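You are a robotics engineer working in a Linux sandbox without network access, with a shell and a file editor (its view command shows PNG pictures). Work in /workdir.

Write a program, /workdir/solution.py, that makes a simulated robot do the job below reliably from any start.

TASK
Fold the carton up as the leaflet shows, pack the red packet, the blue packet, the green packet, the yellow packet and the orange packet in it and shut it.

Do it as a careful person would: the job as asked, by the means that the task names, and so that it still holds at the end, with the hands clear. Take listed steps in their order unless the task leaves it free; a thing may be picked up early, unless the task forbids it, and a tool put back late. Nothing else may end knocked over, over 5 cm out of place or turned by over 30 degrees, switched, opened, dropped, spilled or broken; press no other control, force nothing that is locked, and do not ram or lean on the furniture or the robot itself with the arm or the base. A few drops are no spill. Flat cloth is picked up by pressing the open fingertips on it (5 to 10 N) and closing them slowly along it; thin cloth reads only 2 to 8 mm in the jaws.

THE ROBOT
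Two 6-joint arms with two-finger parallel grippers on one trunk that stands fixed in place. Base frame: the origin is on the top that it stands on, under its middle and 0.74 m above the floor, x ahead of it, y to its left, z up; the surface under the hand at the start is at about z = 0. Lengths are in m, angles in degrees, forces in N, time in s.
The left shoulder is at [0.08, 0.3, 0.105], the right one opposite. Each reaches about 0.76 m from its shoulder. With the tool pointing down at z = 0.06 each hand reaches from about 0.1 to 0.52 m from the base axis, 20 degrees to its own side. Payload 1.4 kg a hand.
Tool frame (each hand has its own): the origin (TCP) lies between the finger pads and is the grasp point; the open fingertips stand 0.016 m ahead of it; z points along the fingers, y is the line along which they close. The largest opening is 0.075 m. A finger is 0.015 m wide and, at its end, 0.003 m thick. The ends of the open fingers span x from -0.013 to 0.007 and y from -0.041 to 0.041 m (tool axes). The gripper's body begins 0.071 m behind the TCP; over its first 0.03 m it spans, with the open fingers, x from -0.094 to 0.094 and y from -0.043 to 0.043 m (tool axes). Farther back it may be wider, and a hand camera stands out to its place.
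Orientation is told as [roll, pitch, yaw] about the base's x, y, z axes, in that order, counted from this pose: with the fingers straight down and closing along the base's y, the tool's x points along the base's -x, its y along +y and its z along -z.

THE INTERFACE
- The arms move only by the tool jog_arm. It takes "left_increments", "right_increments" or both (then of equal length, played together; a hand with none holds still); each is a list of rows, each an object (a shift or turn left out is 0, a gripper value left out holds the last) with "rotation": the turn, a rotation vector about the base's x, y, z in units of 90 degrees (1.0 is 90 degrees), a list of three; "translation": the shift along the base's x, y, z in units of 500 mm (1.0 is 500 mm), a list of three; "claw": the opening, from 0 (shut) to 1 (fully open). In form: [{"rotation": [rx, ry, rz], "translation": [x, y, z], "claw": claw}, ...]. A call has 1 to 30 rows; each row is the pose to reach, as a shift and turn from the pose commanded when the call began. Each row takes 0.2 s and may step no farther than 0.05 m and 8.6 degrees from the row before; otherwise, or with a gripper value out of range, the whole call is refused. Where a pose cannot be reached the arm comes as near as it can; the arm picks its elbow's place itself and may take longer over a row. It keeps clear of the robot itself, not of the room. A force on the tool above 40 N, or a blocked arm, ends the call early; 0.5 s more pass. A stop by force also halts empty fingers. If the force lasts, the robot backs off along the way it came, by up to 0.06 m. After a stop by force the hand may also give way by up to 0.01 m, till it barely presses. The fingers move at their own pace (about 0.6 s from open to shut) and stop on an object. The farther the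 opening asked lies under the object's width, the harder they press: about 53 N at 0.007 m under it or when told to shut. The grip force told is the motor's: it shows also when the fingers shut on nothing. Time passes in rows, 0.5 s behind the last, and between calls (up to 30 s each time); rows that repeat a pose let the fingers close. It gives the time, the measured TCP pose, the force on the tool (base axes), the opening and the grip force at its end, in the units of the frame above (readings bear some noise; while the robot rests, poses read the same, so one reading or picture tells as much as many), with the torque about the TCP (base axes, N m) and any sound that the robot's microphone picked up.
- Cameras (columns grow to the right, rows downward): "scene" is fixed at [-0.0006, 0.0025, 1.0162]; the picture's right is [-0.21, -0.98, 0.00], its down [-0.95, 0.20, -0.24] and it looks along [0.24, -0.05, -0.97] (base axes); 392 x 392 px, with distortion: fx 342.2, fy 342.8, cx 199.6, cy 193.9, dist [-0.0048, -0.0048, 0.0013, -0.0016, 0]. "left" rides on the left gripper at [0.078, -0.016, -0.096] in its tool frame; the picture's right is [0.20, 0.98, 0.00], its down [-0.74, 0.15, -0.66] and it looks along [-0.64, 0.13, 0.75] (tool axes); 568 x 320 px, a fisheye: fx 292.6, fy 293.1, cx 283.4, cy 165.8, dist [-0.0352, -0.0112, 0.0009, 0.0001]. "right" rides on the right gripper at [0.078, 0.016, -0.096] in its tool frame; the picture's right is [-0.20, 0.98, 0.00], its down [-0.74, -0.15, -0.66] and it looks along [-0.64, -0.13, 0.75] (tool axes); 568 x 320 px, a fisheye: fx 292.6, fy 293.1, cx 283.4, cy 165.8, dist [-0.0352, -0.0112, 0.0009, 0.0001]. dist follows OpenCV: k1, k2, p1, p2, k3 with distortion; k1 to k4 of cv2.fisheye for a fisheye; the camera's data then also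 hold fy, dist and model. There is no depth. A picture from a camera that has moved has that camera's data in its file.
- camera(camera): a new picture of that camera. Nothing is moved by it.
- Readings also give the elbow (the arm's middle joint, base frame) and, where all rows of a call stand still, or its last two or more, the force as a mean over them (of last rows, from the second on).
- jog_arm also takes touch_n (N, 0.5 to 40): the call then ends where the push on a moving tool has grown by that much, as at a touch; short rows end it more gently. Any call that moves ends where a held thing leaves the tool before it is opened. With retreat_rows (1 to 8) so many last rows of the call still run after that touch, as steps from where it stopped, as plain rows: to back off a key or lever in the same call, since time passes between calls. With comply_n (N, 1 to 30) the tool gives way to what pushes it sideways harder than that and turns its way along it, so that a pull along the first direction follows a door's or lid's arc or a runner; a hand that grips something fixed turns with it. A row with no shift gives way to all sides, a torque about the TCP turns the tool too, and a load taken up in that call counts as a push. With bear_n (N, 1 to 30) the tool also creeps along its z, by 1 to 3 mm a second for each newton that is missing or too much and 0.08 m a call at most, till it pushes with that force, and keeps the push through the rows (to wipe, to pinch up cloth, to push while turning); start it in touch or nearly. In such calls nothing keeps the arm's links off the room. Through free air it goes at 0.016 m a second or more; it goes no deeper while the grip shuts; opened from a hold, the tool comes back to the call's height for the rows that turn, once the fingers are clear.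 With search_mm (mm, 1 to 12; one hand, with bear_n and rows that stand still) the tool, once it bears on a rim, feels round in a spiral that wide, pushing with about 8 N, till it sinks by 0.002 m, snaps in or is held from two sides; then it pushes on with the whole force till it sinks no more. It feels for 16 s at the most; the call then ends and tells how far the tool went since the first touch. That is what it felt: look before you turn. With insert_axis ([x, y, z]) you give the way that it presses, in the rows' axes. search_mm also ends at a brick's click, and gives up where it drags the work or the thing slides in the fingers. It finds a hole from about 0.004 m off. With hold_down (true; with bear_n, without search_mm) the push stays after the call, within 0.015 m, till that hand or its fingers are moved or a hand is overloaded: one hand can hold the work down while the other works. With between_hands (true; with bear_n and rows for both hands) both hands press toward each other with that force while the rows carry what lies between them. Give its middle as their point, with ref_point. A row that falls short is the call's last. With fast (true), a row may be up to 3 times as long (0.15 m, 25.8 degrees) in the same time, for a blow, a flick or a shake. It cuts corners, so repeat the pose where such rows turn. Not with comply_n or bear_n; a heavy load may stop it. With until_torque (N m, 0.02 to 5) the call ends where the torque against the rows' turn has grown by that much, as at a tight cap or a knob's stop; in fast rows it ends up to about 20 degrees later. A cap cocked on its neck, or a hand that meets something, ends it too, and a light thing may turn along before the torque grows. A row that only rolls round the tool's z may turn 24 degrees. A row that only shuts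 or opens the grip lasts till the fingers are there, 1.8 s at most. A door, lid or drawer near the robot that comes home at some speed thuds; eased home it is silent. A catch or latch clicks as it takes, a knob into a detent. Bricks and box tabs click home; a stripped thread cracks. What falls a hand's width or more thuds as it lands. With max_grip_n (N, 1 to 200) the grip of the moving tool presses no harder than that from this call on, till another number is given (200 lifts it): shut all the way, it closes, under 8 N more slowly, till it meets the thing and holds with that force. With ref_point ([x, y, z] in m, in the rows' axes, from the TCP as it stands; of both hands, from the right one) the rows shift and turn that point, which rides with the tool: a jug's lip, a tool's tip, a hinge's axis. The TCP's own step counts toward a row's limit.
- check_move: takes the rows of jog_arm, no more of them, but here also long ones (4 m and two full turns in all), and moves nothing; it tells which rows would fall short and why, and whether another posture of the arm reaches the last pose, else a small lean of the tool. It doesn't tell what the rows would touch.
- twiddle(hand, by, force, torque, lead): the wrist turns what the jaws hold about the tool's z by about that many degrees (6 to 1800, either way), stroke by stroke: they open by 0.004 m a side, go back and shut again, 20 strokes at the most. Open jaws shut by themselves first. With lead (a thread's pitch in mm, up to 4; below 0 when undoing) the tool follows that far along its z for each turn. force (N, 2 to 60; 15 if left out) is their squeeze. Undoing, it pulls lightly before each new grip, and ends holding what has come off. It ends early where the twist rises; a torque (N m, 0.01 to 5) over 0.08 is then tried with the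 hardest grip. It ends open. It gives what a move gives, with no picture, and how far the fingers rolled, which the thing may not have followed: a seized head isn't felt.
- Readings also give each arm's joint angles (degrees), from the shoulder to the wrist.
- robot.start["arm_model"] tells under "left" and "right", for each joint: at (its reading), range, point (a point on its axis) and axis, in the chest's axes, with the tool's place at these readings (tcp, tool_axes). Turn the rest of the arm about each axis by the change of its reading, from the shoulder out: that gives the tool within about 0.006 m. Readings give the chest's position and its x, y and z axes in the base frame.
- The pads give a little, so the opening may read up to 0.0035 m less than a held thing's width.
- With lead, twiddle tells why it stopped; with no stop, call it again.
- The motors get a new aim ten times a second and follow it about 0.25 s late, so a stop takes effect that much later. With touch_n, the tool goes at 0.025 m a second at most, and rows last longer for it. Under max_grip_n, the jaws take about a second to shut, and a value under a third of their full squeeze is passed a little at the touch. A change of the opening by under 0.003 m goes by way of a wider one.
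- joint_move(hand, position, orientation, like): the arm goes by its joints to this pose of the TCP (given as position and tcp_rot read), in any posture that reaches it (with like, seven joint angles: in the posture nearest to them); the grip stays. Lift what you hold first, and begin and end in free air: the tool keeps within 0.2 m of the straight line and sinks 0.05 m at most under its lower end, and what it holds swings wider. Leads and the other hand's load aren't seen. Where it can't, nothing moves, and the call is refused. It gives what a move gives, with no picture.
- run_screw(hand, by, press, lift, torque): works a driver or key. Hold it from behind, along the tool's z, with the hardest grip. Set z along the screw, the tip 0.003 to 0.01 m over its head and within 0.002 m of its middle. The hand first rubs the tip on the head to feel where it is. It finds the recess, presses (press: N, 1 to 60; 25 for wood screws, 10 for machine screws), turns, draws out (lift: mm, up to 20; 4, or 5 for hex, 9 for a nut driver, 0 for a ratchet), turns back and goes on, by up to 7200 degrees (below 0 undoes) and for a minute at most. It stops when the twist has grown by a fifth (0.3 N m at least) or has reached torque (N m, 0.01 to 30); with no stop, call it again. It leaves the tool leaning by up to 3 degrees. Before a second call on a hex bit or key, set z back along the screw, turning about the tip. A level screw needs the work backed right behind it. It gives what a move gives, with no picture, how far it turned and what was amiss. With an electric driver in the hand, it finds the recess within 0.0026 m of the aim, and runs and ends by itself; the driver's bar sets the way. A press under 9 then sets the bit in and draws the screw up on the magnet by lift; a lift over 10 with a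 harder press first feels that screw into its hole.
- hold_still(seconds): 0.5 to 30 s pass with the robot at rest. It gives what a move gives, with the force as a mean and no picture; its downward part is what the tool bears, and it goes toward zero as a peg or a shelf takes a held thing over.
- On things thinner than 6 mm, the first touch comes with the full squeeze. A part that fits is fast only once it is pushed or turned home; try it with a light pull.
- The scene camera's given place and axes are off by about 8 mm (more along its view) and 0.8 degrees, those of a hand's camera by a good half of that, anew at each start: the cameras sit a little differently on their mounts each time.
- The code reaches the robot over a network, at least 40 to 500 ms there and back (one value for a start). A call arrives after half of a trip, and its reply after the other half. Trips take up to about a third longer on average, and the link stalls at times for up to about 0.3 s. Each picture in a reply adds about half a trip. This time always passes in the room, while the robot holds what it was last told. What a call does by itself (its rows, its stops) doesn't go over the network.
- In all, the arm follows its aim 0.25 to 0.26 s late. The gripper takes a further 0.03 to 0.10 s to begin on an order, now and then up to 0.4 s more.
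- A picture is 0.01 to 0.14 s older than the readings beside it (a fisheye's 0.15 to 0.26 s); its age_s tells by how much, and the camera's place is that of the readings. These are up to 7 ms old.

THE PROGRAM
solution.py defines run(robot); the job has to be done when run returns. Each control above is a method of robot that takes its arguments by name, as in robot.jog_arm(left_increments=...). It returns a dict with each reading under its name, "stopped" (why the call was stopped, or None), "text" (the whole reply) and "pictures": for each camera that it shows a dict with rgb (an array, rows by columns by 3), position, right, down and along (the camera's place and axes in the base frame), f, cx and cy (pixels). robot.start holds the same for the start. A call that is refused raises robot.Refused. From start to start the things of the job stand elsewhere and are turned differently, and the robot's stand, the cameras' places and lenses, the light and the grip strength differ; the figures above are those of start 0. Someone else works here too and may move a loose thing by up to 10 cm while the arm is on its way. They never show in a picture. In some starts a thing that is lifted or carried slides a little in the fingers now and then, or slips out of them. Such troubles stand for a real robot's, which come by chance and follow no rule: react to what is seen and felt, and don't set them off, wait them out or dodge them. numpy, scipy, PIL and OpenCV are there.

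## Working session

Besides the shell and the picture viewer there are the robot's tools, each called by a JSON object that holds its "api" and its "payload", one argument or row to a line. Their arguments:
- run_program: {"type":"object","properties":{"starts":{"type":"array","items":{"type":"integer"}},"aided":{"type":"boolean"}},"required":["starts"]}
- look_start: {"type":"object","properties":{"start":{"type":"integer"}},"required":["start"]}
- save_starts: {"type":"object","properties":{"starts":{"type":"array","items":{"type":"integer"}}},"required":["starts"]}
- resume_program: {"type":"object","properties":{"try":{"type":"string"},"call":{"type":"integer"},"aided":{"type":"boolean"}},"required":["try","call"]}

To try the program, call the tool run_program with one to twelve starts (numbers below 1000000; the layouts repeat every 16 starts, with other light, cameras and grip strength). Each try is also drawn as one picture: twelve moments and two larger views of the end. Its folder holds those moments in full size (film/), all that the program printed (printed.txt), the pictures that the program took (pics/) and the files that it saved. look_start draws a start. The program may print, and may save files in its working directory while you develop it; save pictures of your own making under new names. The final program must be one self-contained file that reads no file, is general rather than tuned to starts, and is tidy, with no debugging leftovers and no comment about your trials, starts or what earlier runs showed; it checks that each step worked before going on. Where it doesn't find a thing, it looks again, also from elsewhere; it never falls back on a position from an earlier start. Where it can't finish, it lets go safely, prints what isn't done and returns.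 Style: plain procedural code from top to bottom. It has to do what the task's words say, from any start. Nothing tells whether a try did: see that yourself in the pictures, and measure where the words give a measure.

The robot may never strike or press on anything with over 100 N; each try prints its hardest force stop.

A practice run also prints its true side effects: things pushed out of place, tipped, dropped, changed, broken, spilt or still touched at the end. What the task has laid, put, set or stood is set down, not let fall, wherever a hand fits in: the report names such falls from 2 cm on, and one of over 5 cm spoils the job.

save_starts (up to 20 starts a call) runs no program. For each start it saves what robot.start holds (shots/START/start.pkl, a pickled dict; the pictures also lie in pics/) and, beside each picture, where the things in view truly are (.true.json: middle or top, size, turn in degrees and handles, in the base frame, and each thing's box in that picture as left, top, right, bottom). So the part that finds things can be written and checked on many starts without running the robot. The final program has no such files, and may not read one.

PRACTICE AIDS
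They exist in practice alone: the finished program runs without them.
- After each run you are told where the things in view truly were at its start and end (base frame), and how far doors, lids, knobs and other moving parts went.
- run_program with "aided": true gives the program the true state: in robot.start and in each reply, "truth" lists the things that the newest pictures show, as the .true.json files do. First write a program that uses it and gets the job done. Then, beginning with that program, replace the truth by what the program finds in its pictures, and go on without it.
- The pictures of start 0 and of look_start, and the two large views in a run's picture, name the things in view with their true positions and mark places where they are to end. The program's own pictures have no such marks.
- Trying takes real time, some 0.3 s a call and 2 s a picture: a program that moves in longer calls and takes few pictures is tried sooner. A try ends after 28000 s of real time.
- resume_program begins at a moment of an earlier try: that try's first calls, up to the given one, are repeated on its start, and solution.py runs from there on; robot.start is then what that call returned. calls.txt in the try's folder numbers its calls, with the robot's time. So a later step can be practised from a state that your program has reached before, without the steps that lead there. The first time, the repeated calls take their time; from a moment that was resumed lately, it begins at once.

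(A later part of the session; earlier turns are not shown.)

```bash
cd /workdir && cat src/see.py
```

```text
# ---------------------------------------------------------------- the carton's cut (mm; x toward the lid, z inward)
def band(start, end, width, tapered=None):
    return [(start, -width), (start, width), (end, tapered or width), (end, -(tapered or width))]


# Each panel with its parent and its corners; the first two corners lie on its crease.
PANELS = {'base': (None, band(-66.5, 66.6, 96.5)),
          'front': ('base', band(-66.5, -111.5, 96.5)),
          'top': ('front', band(-111.5, -118.3, 93.1)),
          'inner': ('top', band(-118.3, -161.4, 93.1, 90.5)),
          'back': ('base', band(66.6, 111.6, 96.5)),
          'lid': ('back', band(111.6, 234.6, 91.9)),
          'flap': ('lid', band(234.6, 272.6, 87.8, 75.4))}
for name, parent, corners in (
        ('side', 'base', [(-63.2, 96.5), (63.2, 96.5), (63.2, 141.6), (-63.2, 141.6)]),
        ('front ear', '{} side', [(-63.2, 99.9), (-63.2, 139.7), (-101.3, 139.7), (-121.7, 129.6), (-121.7, 99.9)]),
        ('back ear', '{} side', [(63.2, 99.9), (63.2, 139.7), (96.7, 139.7), (116.3, 129.6), (116.3, 99.9)]),
        ('wing', 'lid', [(228.9, 91.9), (117, 91.9), (120.4, 101), (131.1, 113), (146.9, 123), (159.6, 129.1),
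                         (214.7, 129.1)])):
    PANELS.update({f'{hand} {name}': (parent.format(hand), np.array(corners) * (1, SIDE[hand])) for hand in HANDS})
CREASES = list(PANELS)[1:]
SLOTS = [((-59.8, 37), (-59.8, 70)), ((-59.8, -37), (-59.8, -70))]


def hinged(point, axis, degrees):
    """The turn about a line through a point given in mm."""
    R, p = turn(np.radians(degrees) * np.array(axis)), np.array(point) / 1000
    return frame(R, p - R @ p)


def placed(x, y, yaw):
    return frame(rz(np.radians(yaw)), (x, y, 0))


def borders(name):
    """The starts, ends and outward normals of a panel's borders."""
    starts = np.c_[PANELS[name][1], np.zeros(len(PANELS[name][1]))]
    ends = np.roll(starts, -1, 0)
    out = np.cross(ends - starts, (0, 0, 1))
    return starts, ends, out / np.linalg.norm(out, axis=1)[:, None] * np.sign(out[0] @ (starts[0] - starts.mean(0)))


BORDERS = {name: borders(name) for name in PANELS}


def panel_frames(box, angles):
    frames = {'base': box}
    for name, angle in zip(CREASES, angles):
        starts, _, out = BORDERS[name]
        frames[name] = frames[PANELS[name][0]] @ hinged(starts[0] + (0, 0, 1.5), (-out[0, 1], out[0, 0], 0), angle)
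    return frames


def pieces(start, end, length=6.0):
    """A line given in mm as short pieces in m."""
    marks = np.linspace(start, end, max(2, round(np.linalg.norm(np.subtract(end, start)) / length) + 1)) / 1000
    return np.stack([marks[:-1], marks[1:]], 1)


def hidden(points, eye, frames):
    """Which of the points lie behind a panel."""
    behind = np.zeros(len(points), bool)
    for name, (starts, _, out) in BORDERS.items():
        normals = np.vstack([out, (0, 0, 1), (0, 0, -1)])
        levels = np.r_[(out * starts).sum(1) - 0.3, 2.6, -0.4] / 1000
        near, far = (apply(inverse(frames[name]), p) @ normals.T - levels for p in (points, eye))
        share = near / (near - far + 1e-12)
        behind |= np.where(near > far, share, 0).max(1, initial=0) < np.where(near > far, 1, share).min(1, initial=1)
    return behind


def carton_lines(box, angles, eye):
    """For each panel, in its own frame, the pieces of edges and creases that show from this place."""
    frames, lines = panel_frames(box, angles), {}
    bends = dict(zip(CREASES, np.radians(angles)))
    for name, (starts, ends, out) in BORDERS.items():
        seen_from = apply(inverse(frames[name]), eye) * 1000
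        if name == 'base':
            found = [pieces((*a, 3), (*b, 3)) for a, b in SLOTS]
        else:
            corner = (0, 0, 1.5) - out[0] * 1.5 * np.tan(np.clip(bends[name], 0, 2) / 2)
            found = [pieces(starts[0] + shift, ends[0] + shift) for shift in ((0, 0, 1.5) + corner, (0, 0, 0))
                     if bends[name] > 0.3]
            for a, b, normal in zip(starts[1:], ends[1:], out[1:]):
                up = (0, 0, 1.5 + np.sign(seen_from[2]) * (0.5 if normal @ (seen_from - a) > 0 else 1.5))
                if not any(parent == name and BORDERS[child][2][0] @ normal < -0.999 for child, (parent, _) in PANELS.items()):
                    found.append(pieces(a + up, b + up))
        lines[name] = np.vstack(found + [np.zeros((0, 2, 3))])
    shows = ~hidden(np.vstack([apply(frames[name], line.mean(1)) for name, line in lines.items()]), eye, frames)
    parts = np.split(shows, np.cumsum([len(line) for line in lines.values()]))
    return {name: line[part] for (name, line), part in zip(lines.items(), parts)}


# ---------------------------------------------------------------- fitting lines to a picture
def edge_peaks(image, free, ends, reach, polarity):
    """Across each piece, the places and weights of the most marked steps and thin lines."""
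    way = ends[:, 1] - ends[:, 0]
    across = way[:, ::-1] * (-1, 1) / (np.linalg.norm(way, axis=1)[:, None] + 1e-9)
    offsets = np.arange(-reach - 5, reach + 5.1, 0.5)
    grid = ends.mean(1)[:, None] + across[:, None] * offsets[:, None]
    profile = np.mean([sample(image, grid + way[:, None] * k) for k in np.linspace(-0.5, 0.5, 5)], 0)
    step, line = (gaussian_filter1d(profile, width, axis=1, order=order) for width, order in ((2.0, 1), (2.8, 2)))
    step -= gaussian_filter1d(profile, 8, axis=1, order=1)
    energy = np.maximum(polarity * step[..., 0], 0) if polarity else np.sqrt((step ** 2 + (3.6 * line) ** 2).sum(2))
    clear = sample(free, grid) > 0.99
    floor = np.clip(3.5 * np.median(energy[clear]), 0.005, 0.014) if clear.any() else 1
    tops = (energy >= np.roll(energy, 1, 1)) & (energy > np.roll(energy, -1, 1)) & clear & (np.abs(offsets) <= reach)
    best = np.argsort(-energy * tops, 1)[:, :8]
    strength = np.take_along_axis(energy * tops, best, 1) ** 2
    rival = np.take_along_axis(maximum_filter1d(energy * tops, 13, 1), best, 1) ** 2
    return across, offsets[best], strength / (rival + floor ** 2), clear[:, len(offsets) // 2]


def fit_lines(picture, image, free, model, mean, spread, polarity=0):
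    """The state near its mean whose lines lie best on the picture's edges, with its spread and the pieces' hits.

    model(state) gives a function that tells, for nearby states, the ends of the visible pieces in the camera's frame.
    """
    root = np.linalg.cholesky(spread)
    unit, luck = np.eye(len(mean)), np.random.default_rng(0)
    best = np.zeros(len(mean))
    for scatter, tries in ((1.0, 60), (0.3, 20), (0.05, 1)):
        state = mean + root @ best
        lines = model(state)
        ends = project(picture, lines(state))
        shifts = np.stack([project(picture, lines(state + 0.001 * column)).mean(1) for column in root.T], 2)
        shifts = (shifts - ends.mean(1)[..., None]) / 0.001
        reach = int(np.clip(2.5 * scatter * np.percentile(np.linalg.norm(shifts, axis=(1, 2)), 97), 6, 70))
        across, places, weights, clear = edge_peaks(image, free, ends, reach, polarity)
        J = (shifts * across[..., None]).sum(1)
        worth = clear * np.clip(np.linalg.norm(ends[:, 1] - ends[:, 0], axis=1) / 5, 0.2, 1.3)
        places = places + (J @ best)[:, None]
        guesses = best + scatter * luck.normal(size=(tries, len(mean))) * np.linspace(0, 1.4, tries)[:, None]
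        for loose in (0.3, 0.25, 0.2, 0.15, 0.1, 0.07, 0.05, 0.03, 0.02, 0, 0, 0):
            variance = 1.2 ** 2 + (J * J).sum(1) * loose ** 2 * scatter
            near = weights * np.exp(-0.5 * (places - (guesses @ J.T)[..., None]) ** 2 / variance[:, None])
            total = near.sum(2)
            pull = worth * total / (total + 0.25) / (5 * variance)
            sureness = (J.T * pull[:, None]) @ J + unit
            aims = (near * places).sum(2) / (total + 1e-12)
            guesses = np.linalg.solve(sureness, ((pull * aims) @ J)[..., None])[..., 0]
        hits = near.max(2) * worth
        k = np.argmax(hits.sum(1) - 0.7 * (guesses ** 2).sum(1))
        best = guesses[k]
    return dict(mean=mean + root @ best, spread=root @ np.linalg.solve(sureness[k], root.T), hits=hits[k], worth=worth,
                score=hits[k].sum() - 0.2 * worth.sum() - 0.7 * best @ best, ends=ends)


# ---------------------------------------------------------------- what is known of the arms and the carton
# One state, in mm and degrees: each arm's errors (six joint zeros, six joint scales, its foot's place, its tool's length),
# each camera's mount, the joints' play in the newest picture, the carton's place and the angles of its creases.
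ARM = {'left': np.arange(0, 16), 'right': np.arange(16, 32)}
MOUNT = {'left': np.arange(32, 38), 'right': np.arange(38, 44)}
PLAY, PLACE, BENDS = np.arange(44, 50), np.arange(50, 53), np.arange(53, 53 + len(CREASES))
ARM_MEAN = [0, 0, -0.3, 0.6, 0, 0, -1.25, -0.55, -0.2, -0.6, -0.6, -0.7, 2, 0, -1.7, -6]
ARM_SPREAD = [0.7, 0.4, 0.6, 1.8, 1.5, 2.6, 0.3, 0.25, 0.25, 0.35, 0.4, 0.3, 8, 3.5, 1.5, 2]
PLAY_SPREAD = [0.12, 0.15, 0.1, 0.2, 0.2, 0.35]
CAMERA_PLACE = {'left': (78.2, -16.27, -96.15), 'right': (78.2, 16.27, -96.15)}
CAMERA_TURN = {'left': (-34.35, -27.95, 74.67), 'right': (-29.5, -36.25, 96.8)}
FINGER_OUTLINE = np.array([(-24.6, 0, -10), (-3.9, 0, 16), (7.96, 0, 16), (7.96, 2.7, 16), (7.96, 7.55, -10.8), (7.96, 15.57, -30)])
FINGER_SECTIONS = [(16, -4, 2.7), (-10, -24.6, 7.4), (-33, -50, 17), (-50, -94, 24), (-72, -94, 24)]
known = {}


def forget():
    known['mean'] = np.r_[ARM_MEAN * 2, np.zeros(21 + len(CREASES))]
    known['spread'] = np.diag(np.r_[ARM_SPREAD * 2, [4, 4, 5, 0.5, 0.5, 0.7] * 2, PLAY_SPREAD, [100] * 3, [0.05] * len(CREASES)] ** 2)


def suppose(index, values, spreads):
    """Put new beliefs in place of the old ones."""
    known['spread'][index, :] = known['spread'][:, index] = 0
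    known['spread'][index, index] = np.square(spreads)
    known['mean'][index] = values


def mount(hand, error=np.zeros(6)):
    return frame(turn(np.radians(error[3:])) @ turn(np.radians(CAMERA_TURN[hand])), (CAMERA_PLACE[hand] + error[:3]) / 1000)


def truly(hand, q, errors):
    """Where the tool truly is at these joint readings."""
    T = forward(hand, q + np.radians(errors[:6] + errors[6:12] * (q - np.radians([-45 * SIDE[hand], 0, 20, 65, 0, 0]))))
    T[:3, 3] += (errors[12:15] + errors[15] * (T[:3, 2] + (0, 0, 1))) / 1000
    return T


def joints_to(hand, T):
    """The joint readings at which the tool truly is at this frame."""
    aim = T
    for _ in range(3):
        aim = aim @ inverse(truly(hand, joints_for(hand, aim), known['mean'][ARM[hand]])) @ T
    return joints_for(hand, aim)


def tool_seen(view, hand, state):
    return truly(hand, view['joints'][hand] + np.radians(state[PLAY]), state[ARM[hand]])


def eye_frame(view, state):
    return tool_seen(view, view['hand'], state) @ mount(view['hand'], state[MOUNT[view['hand']]])


def box_frame(state):
    return placed(*state[PLACE] / (1000, 1000, 1))


def prepare(hand, picture, joints, widths):
    """A picture with what is needed to read it."""
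    logs = np.log(picture['rgb'].astype(np.float32) + 10)
    shades = logs @ np.array([[0.25, 0.5, 0.25], [-0.9, 0.6, 0.3]], np.float32).T
    joints = {**joints, hand: joints_for(hand, camera_frame(picture) @ inverse(mount(hand)))}
    return dict(picture, hand=hand, joints=joints, widths=widths, shades=shades)


def unmasked(view):
    """Where in the picture neither a finger nor the lens's rim hides the room."""
    free = (cv2.blur(view['rgb'].max(2), (5, 5)) > 14).astype(np.uint8)
    to_eye = inverse(eye_frame(view, known['mean']))
    for hand in HANDS:
        T, half = to_eye @ tool_seen(view, hand, known['mean']), view['widths'][hand] * 500
        for side in (1, -1):
            rings = [[(x, side * (half + y), z) for x in (back, 8) for y in (0, thick * (1 if x > 0 else 0.6))]
                     for z, back, thick in FINGER_SECTIONS]
            for a, b in zip(rings, rings[1:]):
                corners = apply(T, np.array(a + b) / 1000)
                if (corners[:, 2] > 0.01).all():
                    cv2.fillConvexPoly(free, cv2.convexHull(project(view, corners).round().astype(np.int32)), 0)
    return cv2.erode(free, np.ones((7, 7), np.uint8), borderValue=0).astype(np.float32)


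def fit_mount(view):
    """Learn from the outline of the open fingers how the camera sits on the hand."""
    hand = view['hand']
    outline = FINGER_OUTLINE + (0, OPENING * 500, 0)
    lines = np.vstack([pieces(a, b, 2.5) for way in (outline, outline[::-1] * (1, -1, 1)) for a, b in zip(way, way[1:])])
    red = view['rgb'][..., [0, 0]].astype(np.float32) / 400
    return fit_lines(view, red, np.ones(red.shape[:2], np.float32),
                     lambda _: lambda state: apply(inverse(mount(hand, state[MOUNT[hand]])), lines),
                     known['mean'], known['spread'], polarity=-1)


def fit_carton(view):
    names = []

    def model(guess):
        lines = carton_lines(box_frame(guess), guess[BENDS], eye_frame(view, guess)[:3, 3])
        names[:] = [name for name, line in lines.items() for _ in line]

        def ends(state):
            frames = panel_frames(inverse(eye_frame(view, state)) @ box_frame(state), state[BENDS])
            return np.vstack([apply(frames[name], line) for name, line in lines.items()])
        return ends

    fit = fit_lines(view, view['shades'], unmasked(view), model, known['mean'], known['spread'])
    return dict(fit, names=np.array(names))


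def ground(view, height, cell):
    """A grid of points over the table and their pixels."""
    x, y = np.meshgrid(np.arange(-0.1, 0.62, cell), np.arange(-0.7, 0.7, cell))
    points = np.stack([x, y, np.full(x.shape, height)], -1)
    return points, project(view, apply(inverse(eye_frame(view, known['mean'])), points))


def blank_places(view, count=4, cell=0.004):
    """The likeliest places of the flat blank: where its outline parts lighter card from darker table."""
    points, pixels = ground(view, 0.003, cell)
    free = sample(unmasked(view), pixels)
    red, _, blue = np.moveaxis(sample(cv2.blur(view['rgb'], (3, 3)), pixels).astype(np.float32), -1, 0)
    free = cv2.erode(free * (red > 1.25 * blue), np.ones((3, 3), np.uint8))
    light = sample(cv2.blur(view['shades'], (3, 3)), pixels) @ np.float32([1, 2])
    light = cv2.GaussianBlur(light * free, (0, 0), 1.5) / (cv2.GaussianBlur(free, (0, 0), 1.5) + 1e-6)
    slope = np.array(np.gradient(light)[::-1]) * free
    slope = [cv2.GaussianBlur(part / (np.hypot(*slope) + 0.03), (0, 0), 1.5) for part in slope]
    yaws, size, scores = np.arange(-72, 73, 3), round(0.3 / cell), []
    for yaw in yaws:
        shape = np.zeros((2 * size + 1,) * 2, np.float32)
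        for starts, _, _ in BORDERS.values():
            cv2.fillConvexPoly(shape, (apply(placed(0, 0, yaw), starts)[:, :2] / 1000 / cell + size).round().astype(np.int32), 1)
        scores.append(sum(cv2.filter2D(part, -1, rim, borderType=cv2.BORDER_CONSTANT)
                          for part, rim in zip(slope, np.gradient(shape)[::-1])))
    scores = np.array(scores) * (np.hypot(points[..., 0] - 0.2, points[..., 1]) < 0.28)
    tops = np.argsort(-scores * (scores == maximum_filter(scores, (5, 9, 9))), None)[:count]
    return [(*points[row, column, :2] * 1000, yaws[k]) for k, row, column in zip(*np.unravel_index(tops, scores.shape))]


def believe(fit):
    known.update(mean=fit['mean'].copy(), spread=(fit['spread'] + fit['spread'].T) / 2)
    suppose(PLAY, 0, PLAY_SPREAD)
```

```bash
cd /workdir && cat src/look.py src/fold.py
```

```text
# ---------------------------------------------------------------- looking at the carton
ROOM = np.eye(4)
# Fingertip x, y, z, lean, pitch and yaw of a hand whose camera sees the middle of the table.
OVERVIEWS = [(203, 95, 124, 0, -4, -75), (340, 130, 114, 0, 0, -100), (190, 120, 120, 5, -8, -35)]
CLOSE_VIEWS = [(320, 100, 75, 25, -5, -45), (250, 50, 70, 55, -5, 0), (170, 70, 75, 25, -22, -8), (187, 96, 65, -8, -10, -13)]


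def carton():
    return box_frame(known['mean'])


def bend(name):
    return known['mean'][BENDS[CREASES.index(name)]]


def expect(name, angle, spread=6.0):
    suppose([BENDS[CREASES.index(name)]], angle, spread)


def expect_at(box, spread=8.0):
    suppose(PLACE, (*box[:2, 3] * 1000, np.degrees(np.arctan2(box[1, 0], box[0, 0]))), (spread, spread, spread / 2))


def take_view(hand):
    picture = world['robot'].camera(camera=hand)['pictures'][hand]
    return prepare(hand, picture, *({name: arms[name][key] for name in HANDS} for key in ('read', 'width')))


def share_found(fit, names=tuple(PANELS)):
    chosen = np.isin(fit['names'], names)
    return fit['hits'][chosen].sum() / (fit['worth'][chosen].sum() + 1)


def best_fit(view, index, choices, spreads):
    """The best of the fits that start from each of these beliefs."""
    fits = []
    for choice in choices:
        before = {key: value.copy() for key, value in known.items()}
        suppose(index, choice, spreads)
        fits.append(fit_carton(view))
        known.update(before)
    return max(fits, key=lambda fit: fit['score'])


def look(hand, doubts=()):
    """Bring the beliefs in line with a new picture, trying other angles for creases in doubt. Tells whether it fits."""
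    view = take_view(hand)
    loose = np.r_[PLACE, BENDS, ARM[hand][12:15]]
    known['spread'][loose, loose] += np.r_[5, 5, 2, np.where(known['mean'][BENDS] > 8, 2, 0.2), [0.4] * 3] ** 2
    fit = fit_carton(view)
    if share_found(fit) < 0.42:
        around = [(x, y, 0) for x in range(-90, 91, 45) for y in range(-90, 91, 45)]
        fit = best_fit(view, PLACE, known['mean'][PLACE] + around, (18, 18, 9))
        if share_found(fit) < 0.36:
            return False
        suppose(PLACE, fit['mean'][PLACE], (4, 4, 2))
        fit = fit_carton(view)
    for name in doubts:
        if share_found(fit, [name]) < 0.5:
            index = [BENDS[CREASES.index(name)]]
            rival = best_fit(view, index, range(0, 121, 20), 8)
            if rival['score'] > fit['score'] + 3:
                fit = rival
                suppose(index, fit['mean'][index], 4)
    believe(fit)
    return True


def go_look(hand, place, claw=0):
    move(**{hand: pose(spot(ROOM, hand, *place), claw, pace=0.04), other(hand): parked(other(hand))})


def inspect(hand, doubts=(), places=OVERVIEWS):
    for viewer in (hand, other(hand)):
        for place in places:
            go_look(viewer, place)
            if look(viewer, doubts):
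                return
    raise Unfinished('the carton is not to be seen')


def find_carton():
    """Find the flat blank, and learn from it and from the fingers how the cameras and the joints truly lie."""
    found = False
    for hand in HANDS:
        for place in OVERVIEWS:
            go_look(hand, place, 1)
            view = take_view(hand)
            believe(fit_mount(view))
            fit = fit_carton(view) if found else None
            if not found or share_found(fit) < 0.5:
                fit = best_fit(view, PLACE, blank_places(view), (15, 15, 4))
            if share_found(fit) > 0.5:
                believe(fit)
                found = True
    if not found:
        raise Unfinished('the blank is not to be seen')


def calibrate():
    for hand in HANDS:
        for place in CLOSE_VIEWS:
            go_look(hand, place)
            look(hand)


def attempt(what, step, check, tries=4):
    """Do a step, and again as long as its check tells that it has not worked."""
    for _ in range(tries):
        try:
            step()
        except Trouble as trouble:
            print(f'{what}: {trouble}')
            let_go()
        if check():
            return
    raise Unfinished(what + ' did not work')


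def bent(hand, least, *names):
    """Look, and tell whether these creases stand at this angle at least."""
    inspect(hand, names)
    return min(map(bend, names)) >= least


# ---------------------------------------------------------------- the side walls and the ears
def between(A, B, share):
    R = turn(share * turn_vector(B[:3, :3] @ A[:3, :3].T)) @ A[:3, :3]
    return frame(R, A[:3, 3] * (1 - share) + B[:3, 3] * share)


def lies_at(goal, far, turned):
    return all(np.less(apart(carton(), goal), (far, turned)))


def slide_blank(goal):
    """Slide the flat blank under a fingertip of each hand."""
    box, ways = carton(), {}
    for hand in HANDS:
        at = lambda site, z: spot(site, hand, 110, 78, z, 27, -5)
        way = apply(at(goal, 3), TIP) - apply(at(box, 3), TIP)
        force = 4.5 * way / (np.linalg.norm(way) + 0.004) + (0, 0, -5)
        ways[hand] = [pose(at(box, 75), 0, pace=0.04), pose(at(box, 16)), pose(at(box, 4), force=(0, 0, -5), rows=4),
                      pose(force=force), *(pose(at(between(box, goal, k), 4), force=force, pace=0.01) for k in (0.35, 0.7, 1.05)),
                      pose(rows=2), pose(at(goal, 8), rows=2), pose(at(goal, 70))]
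    move(**ways)
    expect_at(goal, 14)


def place_blank():
    """Bring the blank square between the arms, on the side of the table where its lid had room."""
    goal = placed(0.178, np.clip(apply(carton(), (0.12, 0, 0))[1], -0.027, 0.027), 0)

    def check():
        inspect('left')
        return lies_at(goal, 0.012, 5)

    if not lies_at(goal, 0.012, 5):
        attempt('placing the blank', lambda: slide_blank(goal), check, 6)


def hold_down(site, hand, x, y, lean=33, press=16):
    at = lambda z: spot(site, hand, x, y, z, lean)
    return [pose(at(70), 0, pace=0.04), pose(at(16)), pose(at(5), rows=4), pose(force=(0, 0, -press), rows=3, lead=0)]


def lift_side(hand):
    """Push a fingertip against the flat side wall's edge and carry it up, so that it stays a little open."""
    box = carton()
    at = lambda y, z: spot(box, hand, 0, y, z, 12, -8, finger=37.5)

    def arc(angle, press):
        c, s = cos_sin(angle)
        lift = np.interp(angle, (0, 20, 45), (0.5, 2.2, 3.0)) * min(1, press / 5)
        return pose(at(96.5 + 45 * c, 1.5 + 45 * s), force=toward(box, hand, 0, -press * c - lift * s, lift * c - press * s))

    move(**{other(hand): hold_down(box, other(hand), -10, 35),
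            hand: [pose(at(149, 70), 1, pace=0.04), pose(at(148, 14)), pose(at(147, 1.5), force=(0, 0, -2), rows=4), pose(),
                   pose(at(141.6, 1.5), force=toward(box, hand, 0, -11, -2), rows=4), pose(rows=2)]})
    move(**{hand: [arc(angle, 10) for angle in (0, 5, 12, 20, 28, 36, 44)]})
    rest(2)
    move(**{hand: [arc(32, 6), arc(20, 0), pose(at(155, 22)), pose(at(155, 70))],
            other(hand): [pose(), pose(), *raised(other(hand))]})
    expect(hand + ' side', 15, 8)


def fold_side(hand, goal=143):
    """Get under the lifted side wall and push it well past upright, since it springs back."""
    box, start = carton(), bend(hand + ' side')
    at = lambda y, z: spot(box, hand, 0, y, z, 38, finger=37.5)

    def place(angle, off=1.5):
        c, s = cos_sin(angle)
        y, z = (96.5 + 45 * c + off * s, 1.5 + 45 * s - off * c) - 9 * np.array(cos_sin(max(angle, 52)))
        return y, max(z, 3.5)

    def arc(angle):
        c, s = cos_sin(angle)
        push = np.interp(angle, (0, 20, 90, goal - 20, goal), (1, 2, 2, 4, 9))
        return pose(at(*place(angle)), force=toward(box, hand, 0, -push * s, push * min(c, 0.5)))

    y, z = place(start, 4)
    move(**{other(hand): hold_down(box, other(hand), -15, 45),
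            hand: [pose(at(y + 20, 70), 1, pace=0.04), pose(at(y + 20, z + 8)),
                   pose(at(y + 14, z), rows=3)]})
    move(**{hand: [arc(angle) for angle in np.linspace(start + 4, goal, 14)]})
    rest(3)
    move(**{hand: [pose(at(69, 32), rows=3), pose(at(88, 65), rows=3)],
            other(hand): [pose(), pose(), *raised(other(hand))]})
    expect(hand + ' side', 84)


def raise_side(hand):
    name = hand + ' side'
    attempt(f'raising the {name} wall', lambda: (lift_side if bend(name) < 7 else fold_side)(hand),
            lambda: bent(hand, 79, name), 7)


def fold_ear(hand, name):
    """Take an ear loosely between the fingers and twist it round its corner while the other hand holds the base down."""
    box, s, end, start = carton(), SIDE[hand], 1 if 'back' in name else -1, max(0, bend(name))

    def at(angle, z=24, askew=0):
        site = box @ hinged((end * 63.2, s * 99, 24), (0, s * 0.05, 1), -end * s * angle)
        return spot(site, hand, end * 100, 99, z, 0, -20, 180 * (end < 0) - end * askew)

    askew = max(0, 20 - start)
    move(**{other(hand): hold_down(box, other(hand), 0, 45, 30, 14),
            hand: [pose(at(start, 70, askew), 0.5, pace=0.04), pose(), pose(), pose(at(start, askew=askew))]})
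    move(**{hand: [pose(at(start + askew), 0.06, rows=4)] + [pose(at(angle)) for angle in np.linspace(start + askew, 155, 10)[1:]]})
    rest(3)
    move(**{hand: [pose(at(angle)) for angle in (135, 115, 95)] + [pose(claw=0.25, rows=2), pose(at(95, 70))],
            other(hand): [pose()] * 3 + raised(other(hand))})
    expect(name, 88)


def fold_ears():
    for hand in HANDS:
        for name in (hand + ' back ear', hand + ' front ear'):
            attempt('folding the ' + name, lambda: fold_ear(hand, name), lambda: bent(hand, 78, name))
```

```bash
cd /workdir && ls old/src1; cat old/src1/fold.py; cat src/lid.py; cat src/dev1.py
```

```text
cam.py
dev0.py
dev1.py
e1.py
e10.py
e11.py
e12.py
e13.py
e14.py
e15.py
e16.py
e17.py
e18.py
e2.py
e20.py
e3.py
e4.py
e5.py
e6.py
e7.py
e8.py
e9.py
fold.py
kin.py
lid.py
mot.py
off0.py
see.py


# ---------------------------------------------------------------- folding
def other(hand):
    return 'left' if hand == 'right' else 'right'


def cos_sin(degrees):
    return np.cos(np.radians(degrees)), np.sin(np.radians(degrees))


def spot(site, hand, x, y, z, lean=0, pitch=-10, yaw=0, finger=0):
    """A tool frame from its fingertip in mm; y, lean and finger count toward the hand's own side."""
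    s = SIDE[hand]
    for eased in range(0, 30, 2):
        R = site[:3, :3] @ rz(np.radians(s * yaw)) @ rx(np.radians(-s * lean)) @ ry(np.radians(pitch - eased)) @ DOWN
        T = frame(R, apply(site, np.array([x, s * y, z]) / 1000) - R @ (TIP + [0, s * finger / 1000, 0]))
        if joints_for(hand, T)[3] < np.radians(80):
            break
    return T


def hinged(point, axis, degrees):
    """The turn about a line through a point given in mm."""
    R, p = turn(np.radians(degrees) * np.array(axis)), np.array(point) / 1000
    return frame(R, p - R @ p)


def toward(site, hand, x, y, z):
    return site[:3, :3] @ (x, SIDE[hand] * y, z)


def above(T, height=0.065, claw=None):
    return pose(frame(p=(0, 0, max(0, height - apply(T, TIP)[2]))) @ T, claw, pace=0.035)


def raised(hand, height=0.065):
    return [pose(force=(0, 0, 0), rows=2)] * bool(arms[hand]['force'].any()) + [above(arms[hand]['aim'], height)]


def rest(seconds):
    take_reply(world['robot'].hold_still(seconds=seconds))
    say('rest', ())


def parked(hand):
    return pose(spot(np.eye(4), hand, 270, 230, 100, 15, -15), pace=0.04)


def hold_down(site, hand, x, y, **angles):
    at = lambda z: spot(site, hand, x, y, z, **{'lean': 33, **angles})
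    return [pose(at(70), 0, pace=0.04), pose(at(16)), pose(at(5), rows=4), pose(force=(0, 0, -14), rows=3, lead=0)]


def prise(site, hand, x, edge, pitch=-8):
    """Pinch a flat panel's edge against a fingertip on the card, and rock the hand to lift it."""
    at = lambda z, lean: spot(site, hand, x, edge - 69, z, lean, pitch, finger=-37.5)

    def pressed(lean, down, inward, moment, rows):
        T, force = at(3, lean), toward(site, hand, 0, -inward, -down)
        torque = np.cross(T[:3, 1] * -0.034 * SIDE[hand], force) + site[:3, 0] * SIDE[hand] * moment
        return pose(T, force=force, torque=torque, rows=rows, lead=0.2)

    go('down', **{hand: [pose(at(70, 4), 1, pace=0.04), pose(at(16, 4)), pose(at(4, 4), rows=4),
                         pressed(4, 20, 0, -0.1, 4)], other(hand): parked(other(hand))})
    go('pinch', options={'max_grip_n': 13}, **{hand: [pose(claw=0), pose(rows=2)]})
    go('rock', **{hand: [pressed(0, 24, 3, 0.06, 2), pressed(-8, 24, 3, 0.15, 2)]})
    go('rock', **{hand: [pressed(-21, 24, 3, 0.15, 3)]})
    lifted = world['reply'][hand + '_gripper_width'] > 0.05
    go('prised', options={'max_grip_n': 200},
       **{hand: [pose(claw=1), pose(rows=3), pressed(-21, 15, 0, 0, 1), pose(at(4, -21), rows=2), pose(at(25, -15))]})
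    return lifted


def fold_over(site, hand, x, hinge, length, goal, holder, lean=38, pitch=-10):
    """Push a lifted panel over with the outer finger while the other hand holds the card down."""
    at = lambda y, z: spot(site, hand, x, y, z, lean, pitch, finger=37.5)

    def arc(angle):
        c, s = cos_sin(angle)
        back = 9 * np.array(cos_sin(max(angle, 90 - lean)))
        y, z = (hinge + length * c + 1.5 * s, 1.5 + length * s - 1.5 * c) - back
        push = np.interp(angle, (0, 20, 90, goal - 20, goal), (1, 2, 2, 4, 9))
        return pose(at(y, max(z, 2)), force=toward(site, hand, 0, -push * s, push * min(c, 0.5)))

    go('beside', **{hand: [pose(at(hinge + length + 12, 70), 1, pace=0.04), pose(at(hinge + length + 10, 16)),
                           pose(at(hinge + length + 7, 2), force=(0, 0, -2), rows=4)], other(hand): holder})
    for aa in ((10,), (20, 30), (40, 52, 64), np.linspace(76, goal, 7)):
        go('over', **{hand: [arc(a) for a in aa]})
    rest(3)
    go('off', **{hand: [pose(at(hinge - 0.6 * length, 0.7 * length), rows=3), pose(at(hinge - 0.2 * length, 65), rows=3)]})


def fold_ear(box, hand, end):
    """Take an ear (end -1 in front, 1 behind) loosely between the fingers and twist it round its corner."""
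    s = SIDE[hand]

    def at(angle, z=24, askew=0):
        site = box @ hinged((end * 63.2, s * 99, 24), (0, s * 0.05, 1), -end * s * angle)
        return spot(site, hand, end * 100, 99, z, 0, -20, 180 * (end < 0) - end * askew)

    go('ear0', **{hand: [pose(at(0, 65, 20), 0.5), pose(at(0, askew=20))]})
    go('ear1', **{hand: [pose(at(20), 0.06, rows=4)] + [pose(at(a)) for a in range(35, 156, 15)]})
    rest(3)
    go('ear3', **{hand: [pose(at(a)) for a in (135, 115, 95)] + [pose(claw=0.25, rows=2), pose(at(95, 65))]})


def placed(x, y, yaw):
    return frame(rz(np.radians(yaw)), (x, y, 0))


def nose_down(box, degrees):
    return box @ hinged((-66.5, 0, 1.5), (0, -1, 0), degrees)


def between(A, B, share):
    R = turn(share * turn_vector(B[:3, :3] @ A[:3, :3].T)) @ A[:3, :3]
    return frame(R, A[:3, 3] * (1 - share) + B[:3, 3] * share)


def swing_box(box, goal, midway=None):
    """Take the left wall and slide the box round on its front crease, the lid clear of the table."""
    at = lambda site, z=22: spot(site, 'left', 0, 98, z, 1, -8)
    slide = lambda A, B: [pose(at(nose_down(between(A, B, k), 13))) for k in np.linspace(0, 1, 5)]
    go('take', left=[pose(at(box, 65), 0.5), pose(at(box)), pose(claw=0, rows=3), pose(rows=2)])
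    if midway is not None:
        go('crease', left=slide(box, midway) + [pose(at(nose_down(midway, a)), force=(0, 0, -a / 12)) for a in (25, 40, 55)])
        rest(3)
        go('back', left=[pose(at(nose_down(midway, a))) for a in (40, 25)])
        box = midway
    go('swing', left=slide(box, goal) + [pose(at(goal), rows=3)])
    go('let go', left=[pose(claw=0.4, rows=3), pose(at(goal, 65))])


def on_inner(wall, bend, along, off=0):
    """y and z of a point on the inner wall, seen from the side, the front to the left."""
    way = lambda degrees: np.array(cos_sin(degrees))
    return (66.5, 1.5) + 45 * way(wall) + 6.8 * way(wall + min(bend, 90)) + along * way(wall + bend) + off * way(wall + bend - 90)


def crease_front(box):
    """Take the inner wall between the fingers and bend it round one fingertip at the front wall's upper crease."""
    site = box @ frame(rz(np.pi / 2))

    def at(wall, lean, gap, out=0, lift=0):
        c, s = cos_sin(lean)
        y, z = on_inner(wall, 0, -12, -2 - lift) + out * np.array((s, c))
        return pose(spot(site, 'left', 48, y, z, lean, -15, finger=-gap / 2), gap / 75)

    entry = lambda along: pose(spot(site, 'left', 48, *on_inner(24, 0, along, -4), 52, -15), 0.45)
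    go('fork', right=hold_down(site, 'right', -15, 50, lean=42), left=[above(entry(62)['aim'], claw=0.45), entry(62), entry(10), at(28, 48, 26, lift=4)])
    go('twist', left=[at(30, 30, 24), at(22, 5, 24), at(14, -15, 24), at(8, -28, 22)])
    rest(3)
    go('off', left=[at(16, -5, 24), at(22, 10, 30), at(22, 10, 30, 62)])


def roll_front(box):
    """Push the front wall up and the inner wall over the ears, then squeeze the two till the tabs click."""
    site = box @ frame(rz(np.pi / 2))
    at = lambda y, z, lean=25, finger=0: spot(site, 'left', 48, y, z, lean, -10, finger=finger)

    def over(wall, bend, along=31, off=3):
        y, z = on_inner(wall, bend, along, off)
        total = wall + bend
        gap = np.interp(total, (125, 170), (0, 1)) * (np.interp(total, (180, 240), (90, 72)) - y)
        return pose(at(y, z, np.interp(total, (80, 130, 210), (40, 30, 3)), -gap / 2), gap / 75,
                    force=(0, 0, -np.interp(total, (110, 150, 190, 250), (0, 2, 5, 3))))

    go('behind', left=[over(20, 50, 66, 0), over(20, 50, 60, 24), over(20, 50, off=20)])
    for aa in (((22,55),(35,62),(50,64)),((64,66),(76,70),(84,80)),((86,95),(87,108),(87,120)),((87,135),(88,150)),((89,165),)):
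        go('over', left=[over(*a) for a in aa])
    go('squeeze', left=[pose(at(63, 20, 2), 0.17, (0, 0, -4), rows=2)])
    go('squeeze', left=[pose(claw=0.11, rows=3)])
    go('squeeze', left=[pose(claw=0.04, rows=3)])
    rest(2)
    go('open', left=[pose(claw=0.5, rows=3)])
    go('up', left=raised('left',.1))


def facing(box):
    """The carton's frame as the hands work on it from its front (left hand) and its back (right hand)."""
    return box @ frame(rz(np.pi / 2))


def lid_frame(box, wall, lid=0):
    return box @ hinged((66.6, 0, 1.5), (0, -1, 0), wall) @ hinged((111.6, 0, 1.5), (0, -1, 0), lid)


def on_lid(wall, lid, along, off=0):
    """y and z of a point on the lid, seen from the side; off counts outward."""
    way = lambda degrees: np.array(cos_sin(degrees))
    return (66.6, 1.5) + 45 * way(wall) + along * way(wall + lid) + off * way(wall + lid - 90)


def at_front(box, z=22):
    return spot(facing(box), 'left', 45, 63, z, 0, -5)


def raise_back(box, goal):
    """Tip the tray by its front wall, catch the lid on a finger and push the back wall up against the ears."""
    def behind(site, y, z, lean, gap=75, pitch=0):
        return pose(spot(facing(site), 'right', -25, y, z, lean, pitch, finger=gap / 2), gap / 75)

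    tipped = nose_down(goal, 22)
    go('take', left=[pose(at_front(box, 65), 0.5), pose(at_front(box)), pose(claw=0.07, rows=3), pose(rows=2)])
    go('tip', left=[pose(at_front(nose_down(box, 22))), pose(at_front(tipped))], right=behind(tipped, 290, -25, 62))
    go('under', right=behind(tipped, 228, -28, 62))
    go('lower', left=pose(at_front(goal), force=(0, 0, -3), rows=5), right=behind(goal, *on_lid(35, 0, 108), 58))
    go('raise', right=[behind(goal, *on_lid(wall, lid, 104, 2), lean, 50, -15) for wall, lid, lean in ((55, 0, 52), (72, 0, 45), (90, 0, 40), (90, 12, 35))])
    rest(3)
    go('back', right=[behind(goal, *on_lid(wall, 0, along, 2), 45, 60) for wall, along in ((80, 104), (60, 105), (38, 115), (38, 180))])


def fold_wing(box, side):
    """Take a wing (side 1 the carton's left, -1 its right) by its corner and twist it in."""
    def at(wall, angle, along=205):
        wing = lid_frame(box, wall) @ hinged((173, side * 91.9, 1.5), (side, 0, 0), angle)
        R = wing[:3, :3] @ np.array([[0, 0, -1], [-side, 0, 0], [0, side, 0]])
        return frame(R, apply(wing, np.array([along, side * 123, 1.5]) / 1000) - R @ TIP)

    go('wing0', right=[pose(at(55, 50, 295), 0.7, pace=0.04), pose(at(46, 15, 245)), pose(at(44, 12))])
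    go('wing1', right=[pose(at(48, 12), 0, rows=4), pose(rows=2)] + [pose(at(min(40 + a / 3, 60), a)) for a in range(30, 91, 15)])
    go('wing2', right=[pose(at(60, a)) for a in range(100, 161, 15)])
    rest(3)
    go('wing3', right=[pose(at(wall, a)) for wall, a in ((58, 140), (52, 120), (46, 97))] + [pose(claw=0.25, rows=3), pose(at(46, 90, 295))])


def fold_flap(box, wall=44, bent=0):
    def at(wall, bend, out=14):
        y, z = on_lid(wall, 0, 123) + out * np.array(cos_sin(wall + bend))
        return spot(facing(box), 'right', -10, y, z, 90 - wall - bend, -20)

    go('flap0', right=[pose(at(wall, bent, 55), 0.8), pose(at(wall, bent))])
    go('flap1', right=[pose(claw=0, rows=4), pose(rows=2)] + [pose(at(wall - 26 * k, bent + (108 - bent) * k)) for k in np.linspace(0.2, 1, 5)])
    rest(3)
    go('flap2', right=[pose(at(wall - 22, 75)), pose(at(wall - 12, 55), 0.2, rows=3), pose(at(wall - 2, 35, 20), 0.7), pose(at(wall - 2, 25, 55))])


def insist(hands, tolerance=0.003, most=9):
    """Bear on harder or softer till the loaded hands stand at their aims."""
    for _ in range(3):
        ways = {}
        for hand in hands:
            miss = apply(arms[hand]['aim'], TIP) - tip(hand)
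            if np.linalg.norm(miss) > tolerance:
                J = jacobian(hand, arms[hand]['read'])[:3]
                force = arms[hand]['force'][:3] + np.linalg.solve(J / STIFFNESS @ J.T + 0.0003 * np.eye(3), miss)
                ways[hand] = pose(force=force * min(1, most / np.linalg.norm(force)))
        if not ways:
            return
        go('insist', **ways)


def shut(box, flap=58):
    """The right hand brings the lid over and backs the carton; the left tucks the flap in behind the front wall."""
    site = facing(box)

    def lid(wall, angle, along, lean, gap=0, inward=0, down=0, **more):
        T = spot(site, 'right', 0, *on_lid(wall, angle, along, 3), lean, np.interp(wall, (30, 90), (8, -4)), finger=-gap / 2 - 1)
        return pose(T, gap / 75, toward(site, 'right', 0, -inward, -down), **more)

    def front(y, z, inward=0, down=0, lean=45, **more):
        return pose(spot(site, 'left', 0, y, z, lean, -8), 0, toward(site, 'left', 0, -inward, -down), **more)

    def tuck(angle, bend, off=3, **more):
        y, z = on_lid(90, angle, 123) + 21 * np.array(cos_sin(90 + angle + bend)) + off * np.array(cos_sin(angle + bend))
        return front(-y, z, **more)

    go('ready', right=[lid(45, 0, 185, 35), lid(33, 0, 160, 55), lid(24, 0, 145, 62), lid(27, 0, 100, 62)],
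       left=[front(70, 80, lean=55), front(65, 58, lean=55), front(65, 50, lean=55), front(65, 50, 1, 7, 55, lead=0, rows=2)])
    go('up', right=[lid(45, 0, 98, 62), lid(65, 0, 80, 60), lid(85, 0, 60, 55, 0, 1), lid(90, 15, 58, 50, 20, 2)])
    go('over', right=[lid(90, 35, 59, 45, 45, 2, 1), lid(90, 50, 60, 42, 70, 2, 1), lid(90, 63, 60, 42, 75, 3, 1)])
    go('flap', left=[front(70, 55, lean=55), front(100, 65), front(100, 85), tuck(63, flap - 5, 20), tuck(63, flap)],
       right=pose(force=toward(site, 'right', 0, -2, -2), lead=0))
    go('tuck', left=[tuck(63, 75, inward=1, down=1), tuck(63, 95, inward=3)])
    go('tuck', left=[tuck(65, 120, 0, inward=4, lean=50)], right=pose(force=toward(site, 'right', 0, -5, -4)))
    insist(['left'])
    go('in', left=[tuck(72, 118, 0, inward=4, down=1, lean=50)], right=[lid(90, 72, 61, 39, 75, 4, 3)])
    go('in', left=[tuck(78, 112, 0, inward=4, down=1)], right=[lid(90, 80, 62, 35, 75, 4, 3)])
    go('out', left=front(90, 60), right=lid(90, 82, 62, 35, 75, 0, 3))
    go('shut', right=[lid(90, 85, 63, 33, 75, 0, 4), lid(90, 91, 64, 30, 75, 0, 7)])
    rest(3)
    go('off', right=[lid(90, 85, 55, 30, 75), pose(spot(site, 'right', 0, 80, 90, 30, -8))])
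    rest(5)

import pickle, time, sys, base64
np.set_printoptions(precision=1,suppress=True,linewidth=170)
LOG=[]; TRUE={}; STATES={}; NOTES=open('notes.txt','w'); RESUME=None
def note(*w): NOTES.write(' '.join(map(str,w))+'\n');NOTES.flush()
def print(*w): note('PRINT',*w)
class Spy:
    def __init__(s,r): s.r=r; s.Refused=r.Refused; s.start=r.start; s.n=0
    def __getattr__(s,name):
        def call(**kw):
            if 'aim' in arms['left']: STATES[s.n]=pickle.dumps((known,{k:v for k,v in world.items() if k not in('robot','reply')},CLAW))
            r=getattr(s.r,name)(**kw); s.n+=1; CLAW.update({h:kw[h+'_increments'][-1]['claw'] for h in HANDS if h+'_increments' in kw})
            for t in r.get('truth',[]): TRUE[t['name'].replace('carton ','')]=dict(t,n=s.n)
            if name=='camera': LOG.append((kw['camera'],r['pictures'][kw['camera']],{h:dict(a) for h,a in arms.items()},dict(TRUE),s.n,STATES[s.n-1]))
            for l in r['text'].split('\n'):
                if l and not l.startswith(('left_','right_','chest','clock','taken')) and 'joints allow' not in l: note('   !',s.n,name,l)
            return r
        return call
CLAW={}
SHORT={'left side':'LS','right side':'RS','left front ear':'LF','right front ear':'RF','left back ear':'LB','right back ear':'RB','front wall':'F','wall top':'T','inner wall':'I','back wall':'B','lid':'L','lid flap':'P','left lid wing':'LW','right lid wing':'RW'}
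MINE=dict(zip(CREASES,'F T I B L P LS RS LF RF LB RB LW RW'.split()))
def true_box():
    if 'carton' not in TRUE: return carton()
    c=TRUE['carton'];return placed(*c['centre'][:2],c['yaw']+90)
LAST={};I=lambda v:','.join('%d'%x for x in np.round(v))
def say(label='',hands=HANDS):
    n=world['robot'].n;B=inverse(true_box());r=world['reply'];out=[]
    if 'carton' in TRUE:
        c=TRUE['carton'];now={'box':I([*(np.array(c['centre'])*1000),c['yaw']+90,c['tilt']]),**{SHORT[k]:'%d'%round(t['now']) for k,t in sorted(TRUE.items()) if k in SHORT}}
        now.update({k[:3]:I([*(np.array(t['centre'])*1000),t['yaw'],t['tilt']]) for k,t in TRUE.items() if k.endswith('packet') and 'centre' in t})
        out=['%s=%s'%(k,v) for k,v in now.items() if LAST.get(k,'0')!=v];LAST.update(now)
    note(n,label,*out,*['| %s %s e%s f%s w%.0f'%(h[0],I(apply(B,tip(h))*1000),I(B[:3,:3]@(tip(h)-apply(arms[h]['aim'],TIP))*1000),I(B[:3,:3]@r[h+'_ft_force']),r[h+'_gripper_width']*1000) for h in hands])
def snap(*cams):
    for cam in cams: world['robot'].camera(camera=cam)
_move,_rest,_look,_believe=move,rest,look,believe
def move(**k):
    label=sys._getframe(1).f_code.co_name
    try: _move(**k)
    finally:
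        if label!='go_look': say(label,[h for h in HANDS if h in k])
def rest(t): _rest(t);say('rest',())
def believe(fit): _believe(fit);LAST['fit']=fit
def look(hand,doubts=()):
    t=time.process_time();ok=_look(hand,doubts);out=[]
    if 'carton' in TRUE:
        c=TRUE['carton'];out=['err',I(known['mean'][PLACE]-[c['centre'][0]*1000,c['centre'][1]*1000,c['yaw']+90])]
    T={SHORT[k]:t['now'] for k,t in TRUE.items() if k in SHORT and t['n']>=world['robot'].n-1}
    out+=['%s=%d'%(k,round(bend(n)))+('(%+d)'%round(bend(n)-T[k]) if k in T else '') for n,k in MINE.items() if n in doubts or abs(bend(n)-T.get(k,bend(n)))>4]
    note(world['robot'].n,'LOOK',hand[0],'%.2f'%share_found(LAST['fit']) if ok else 'LOST',I(known['mean'][PLACE]),*out,'%.0fs'%(time.process_time()-t));return ok
def run(robot):
    begin(Spy(robot))
    for t in robot.start.get('truth',[]): TRUE.setdefault(t['name'].replace('carton ',''),dict(t,n=0))
    if RESUME:
        k,w,c=pickle.loads(base64.b64decode(RESUME[1]));known.update(k);world.update(w);world['robot'].n+=RESUME[0]
        for h in HANDS: take_over(h);arms[h].update(aim=tool(h),claw=c[h])
    try: main()
    except (Trouble,Unfinished) as e: note('TROUBLE',e)
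    finally: pickle.dump(LOG,open('log.pkl','wb'));pickle.dump(STATES,open('states.pkl','wb'))
```

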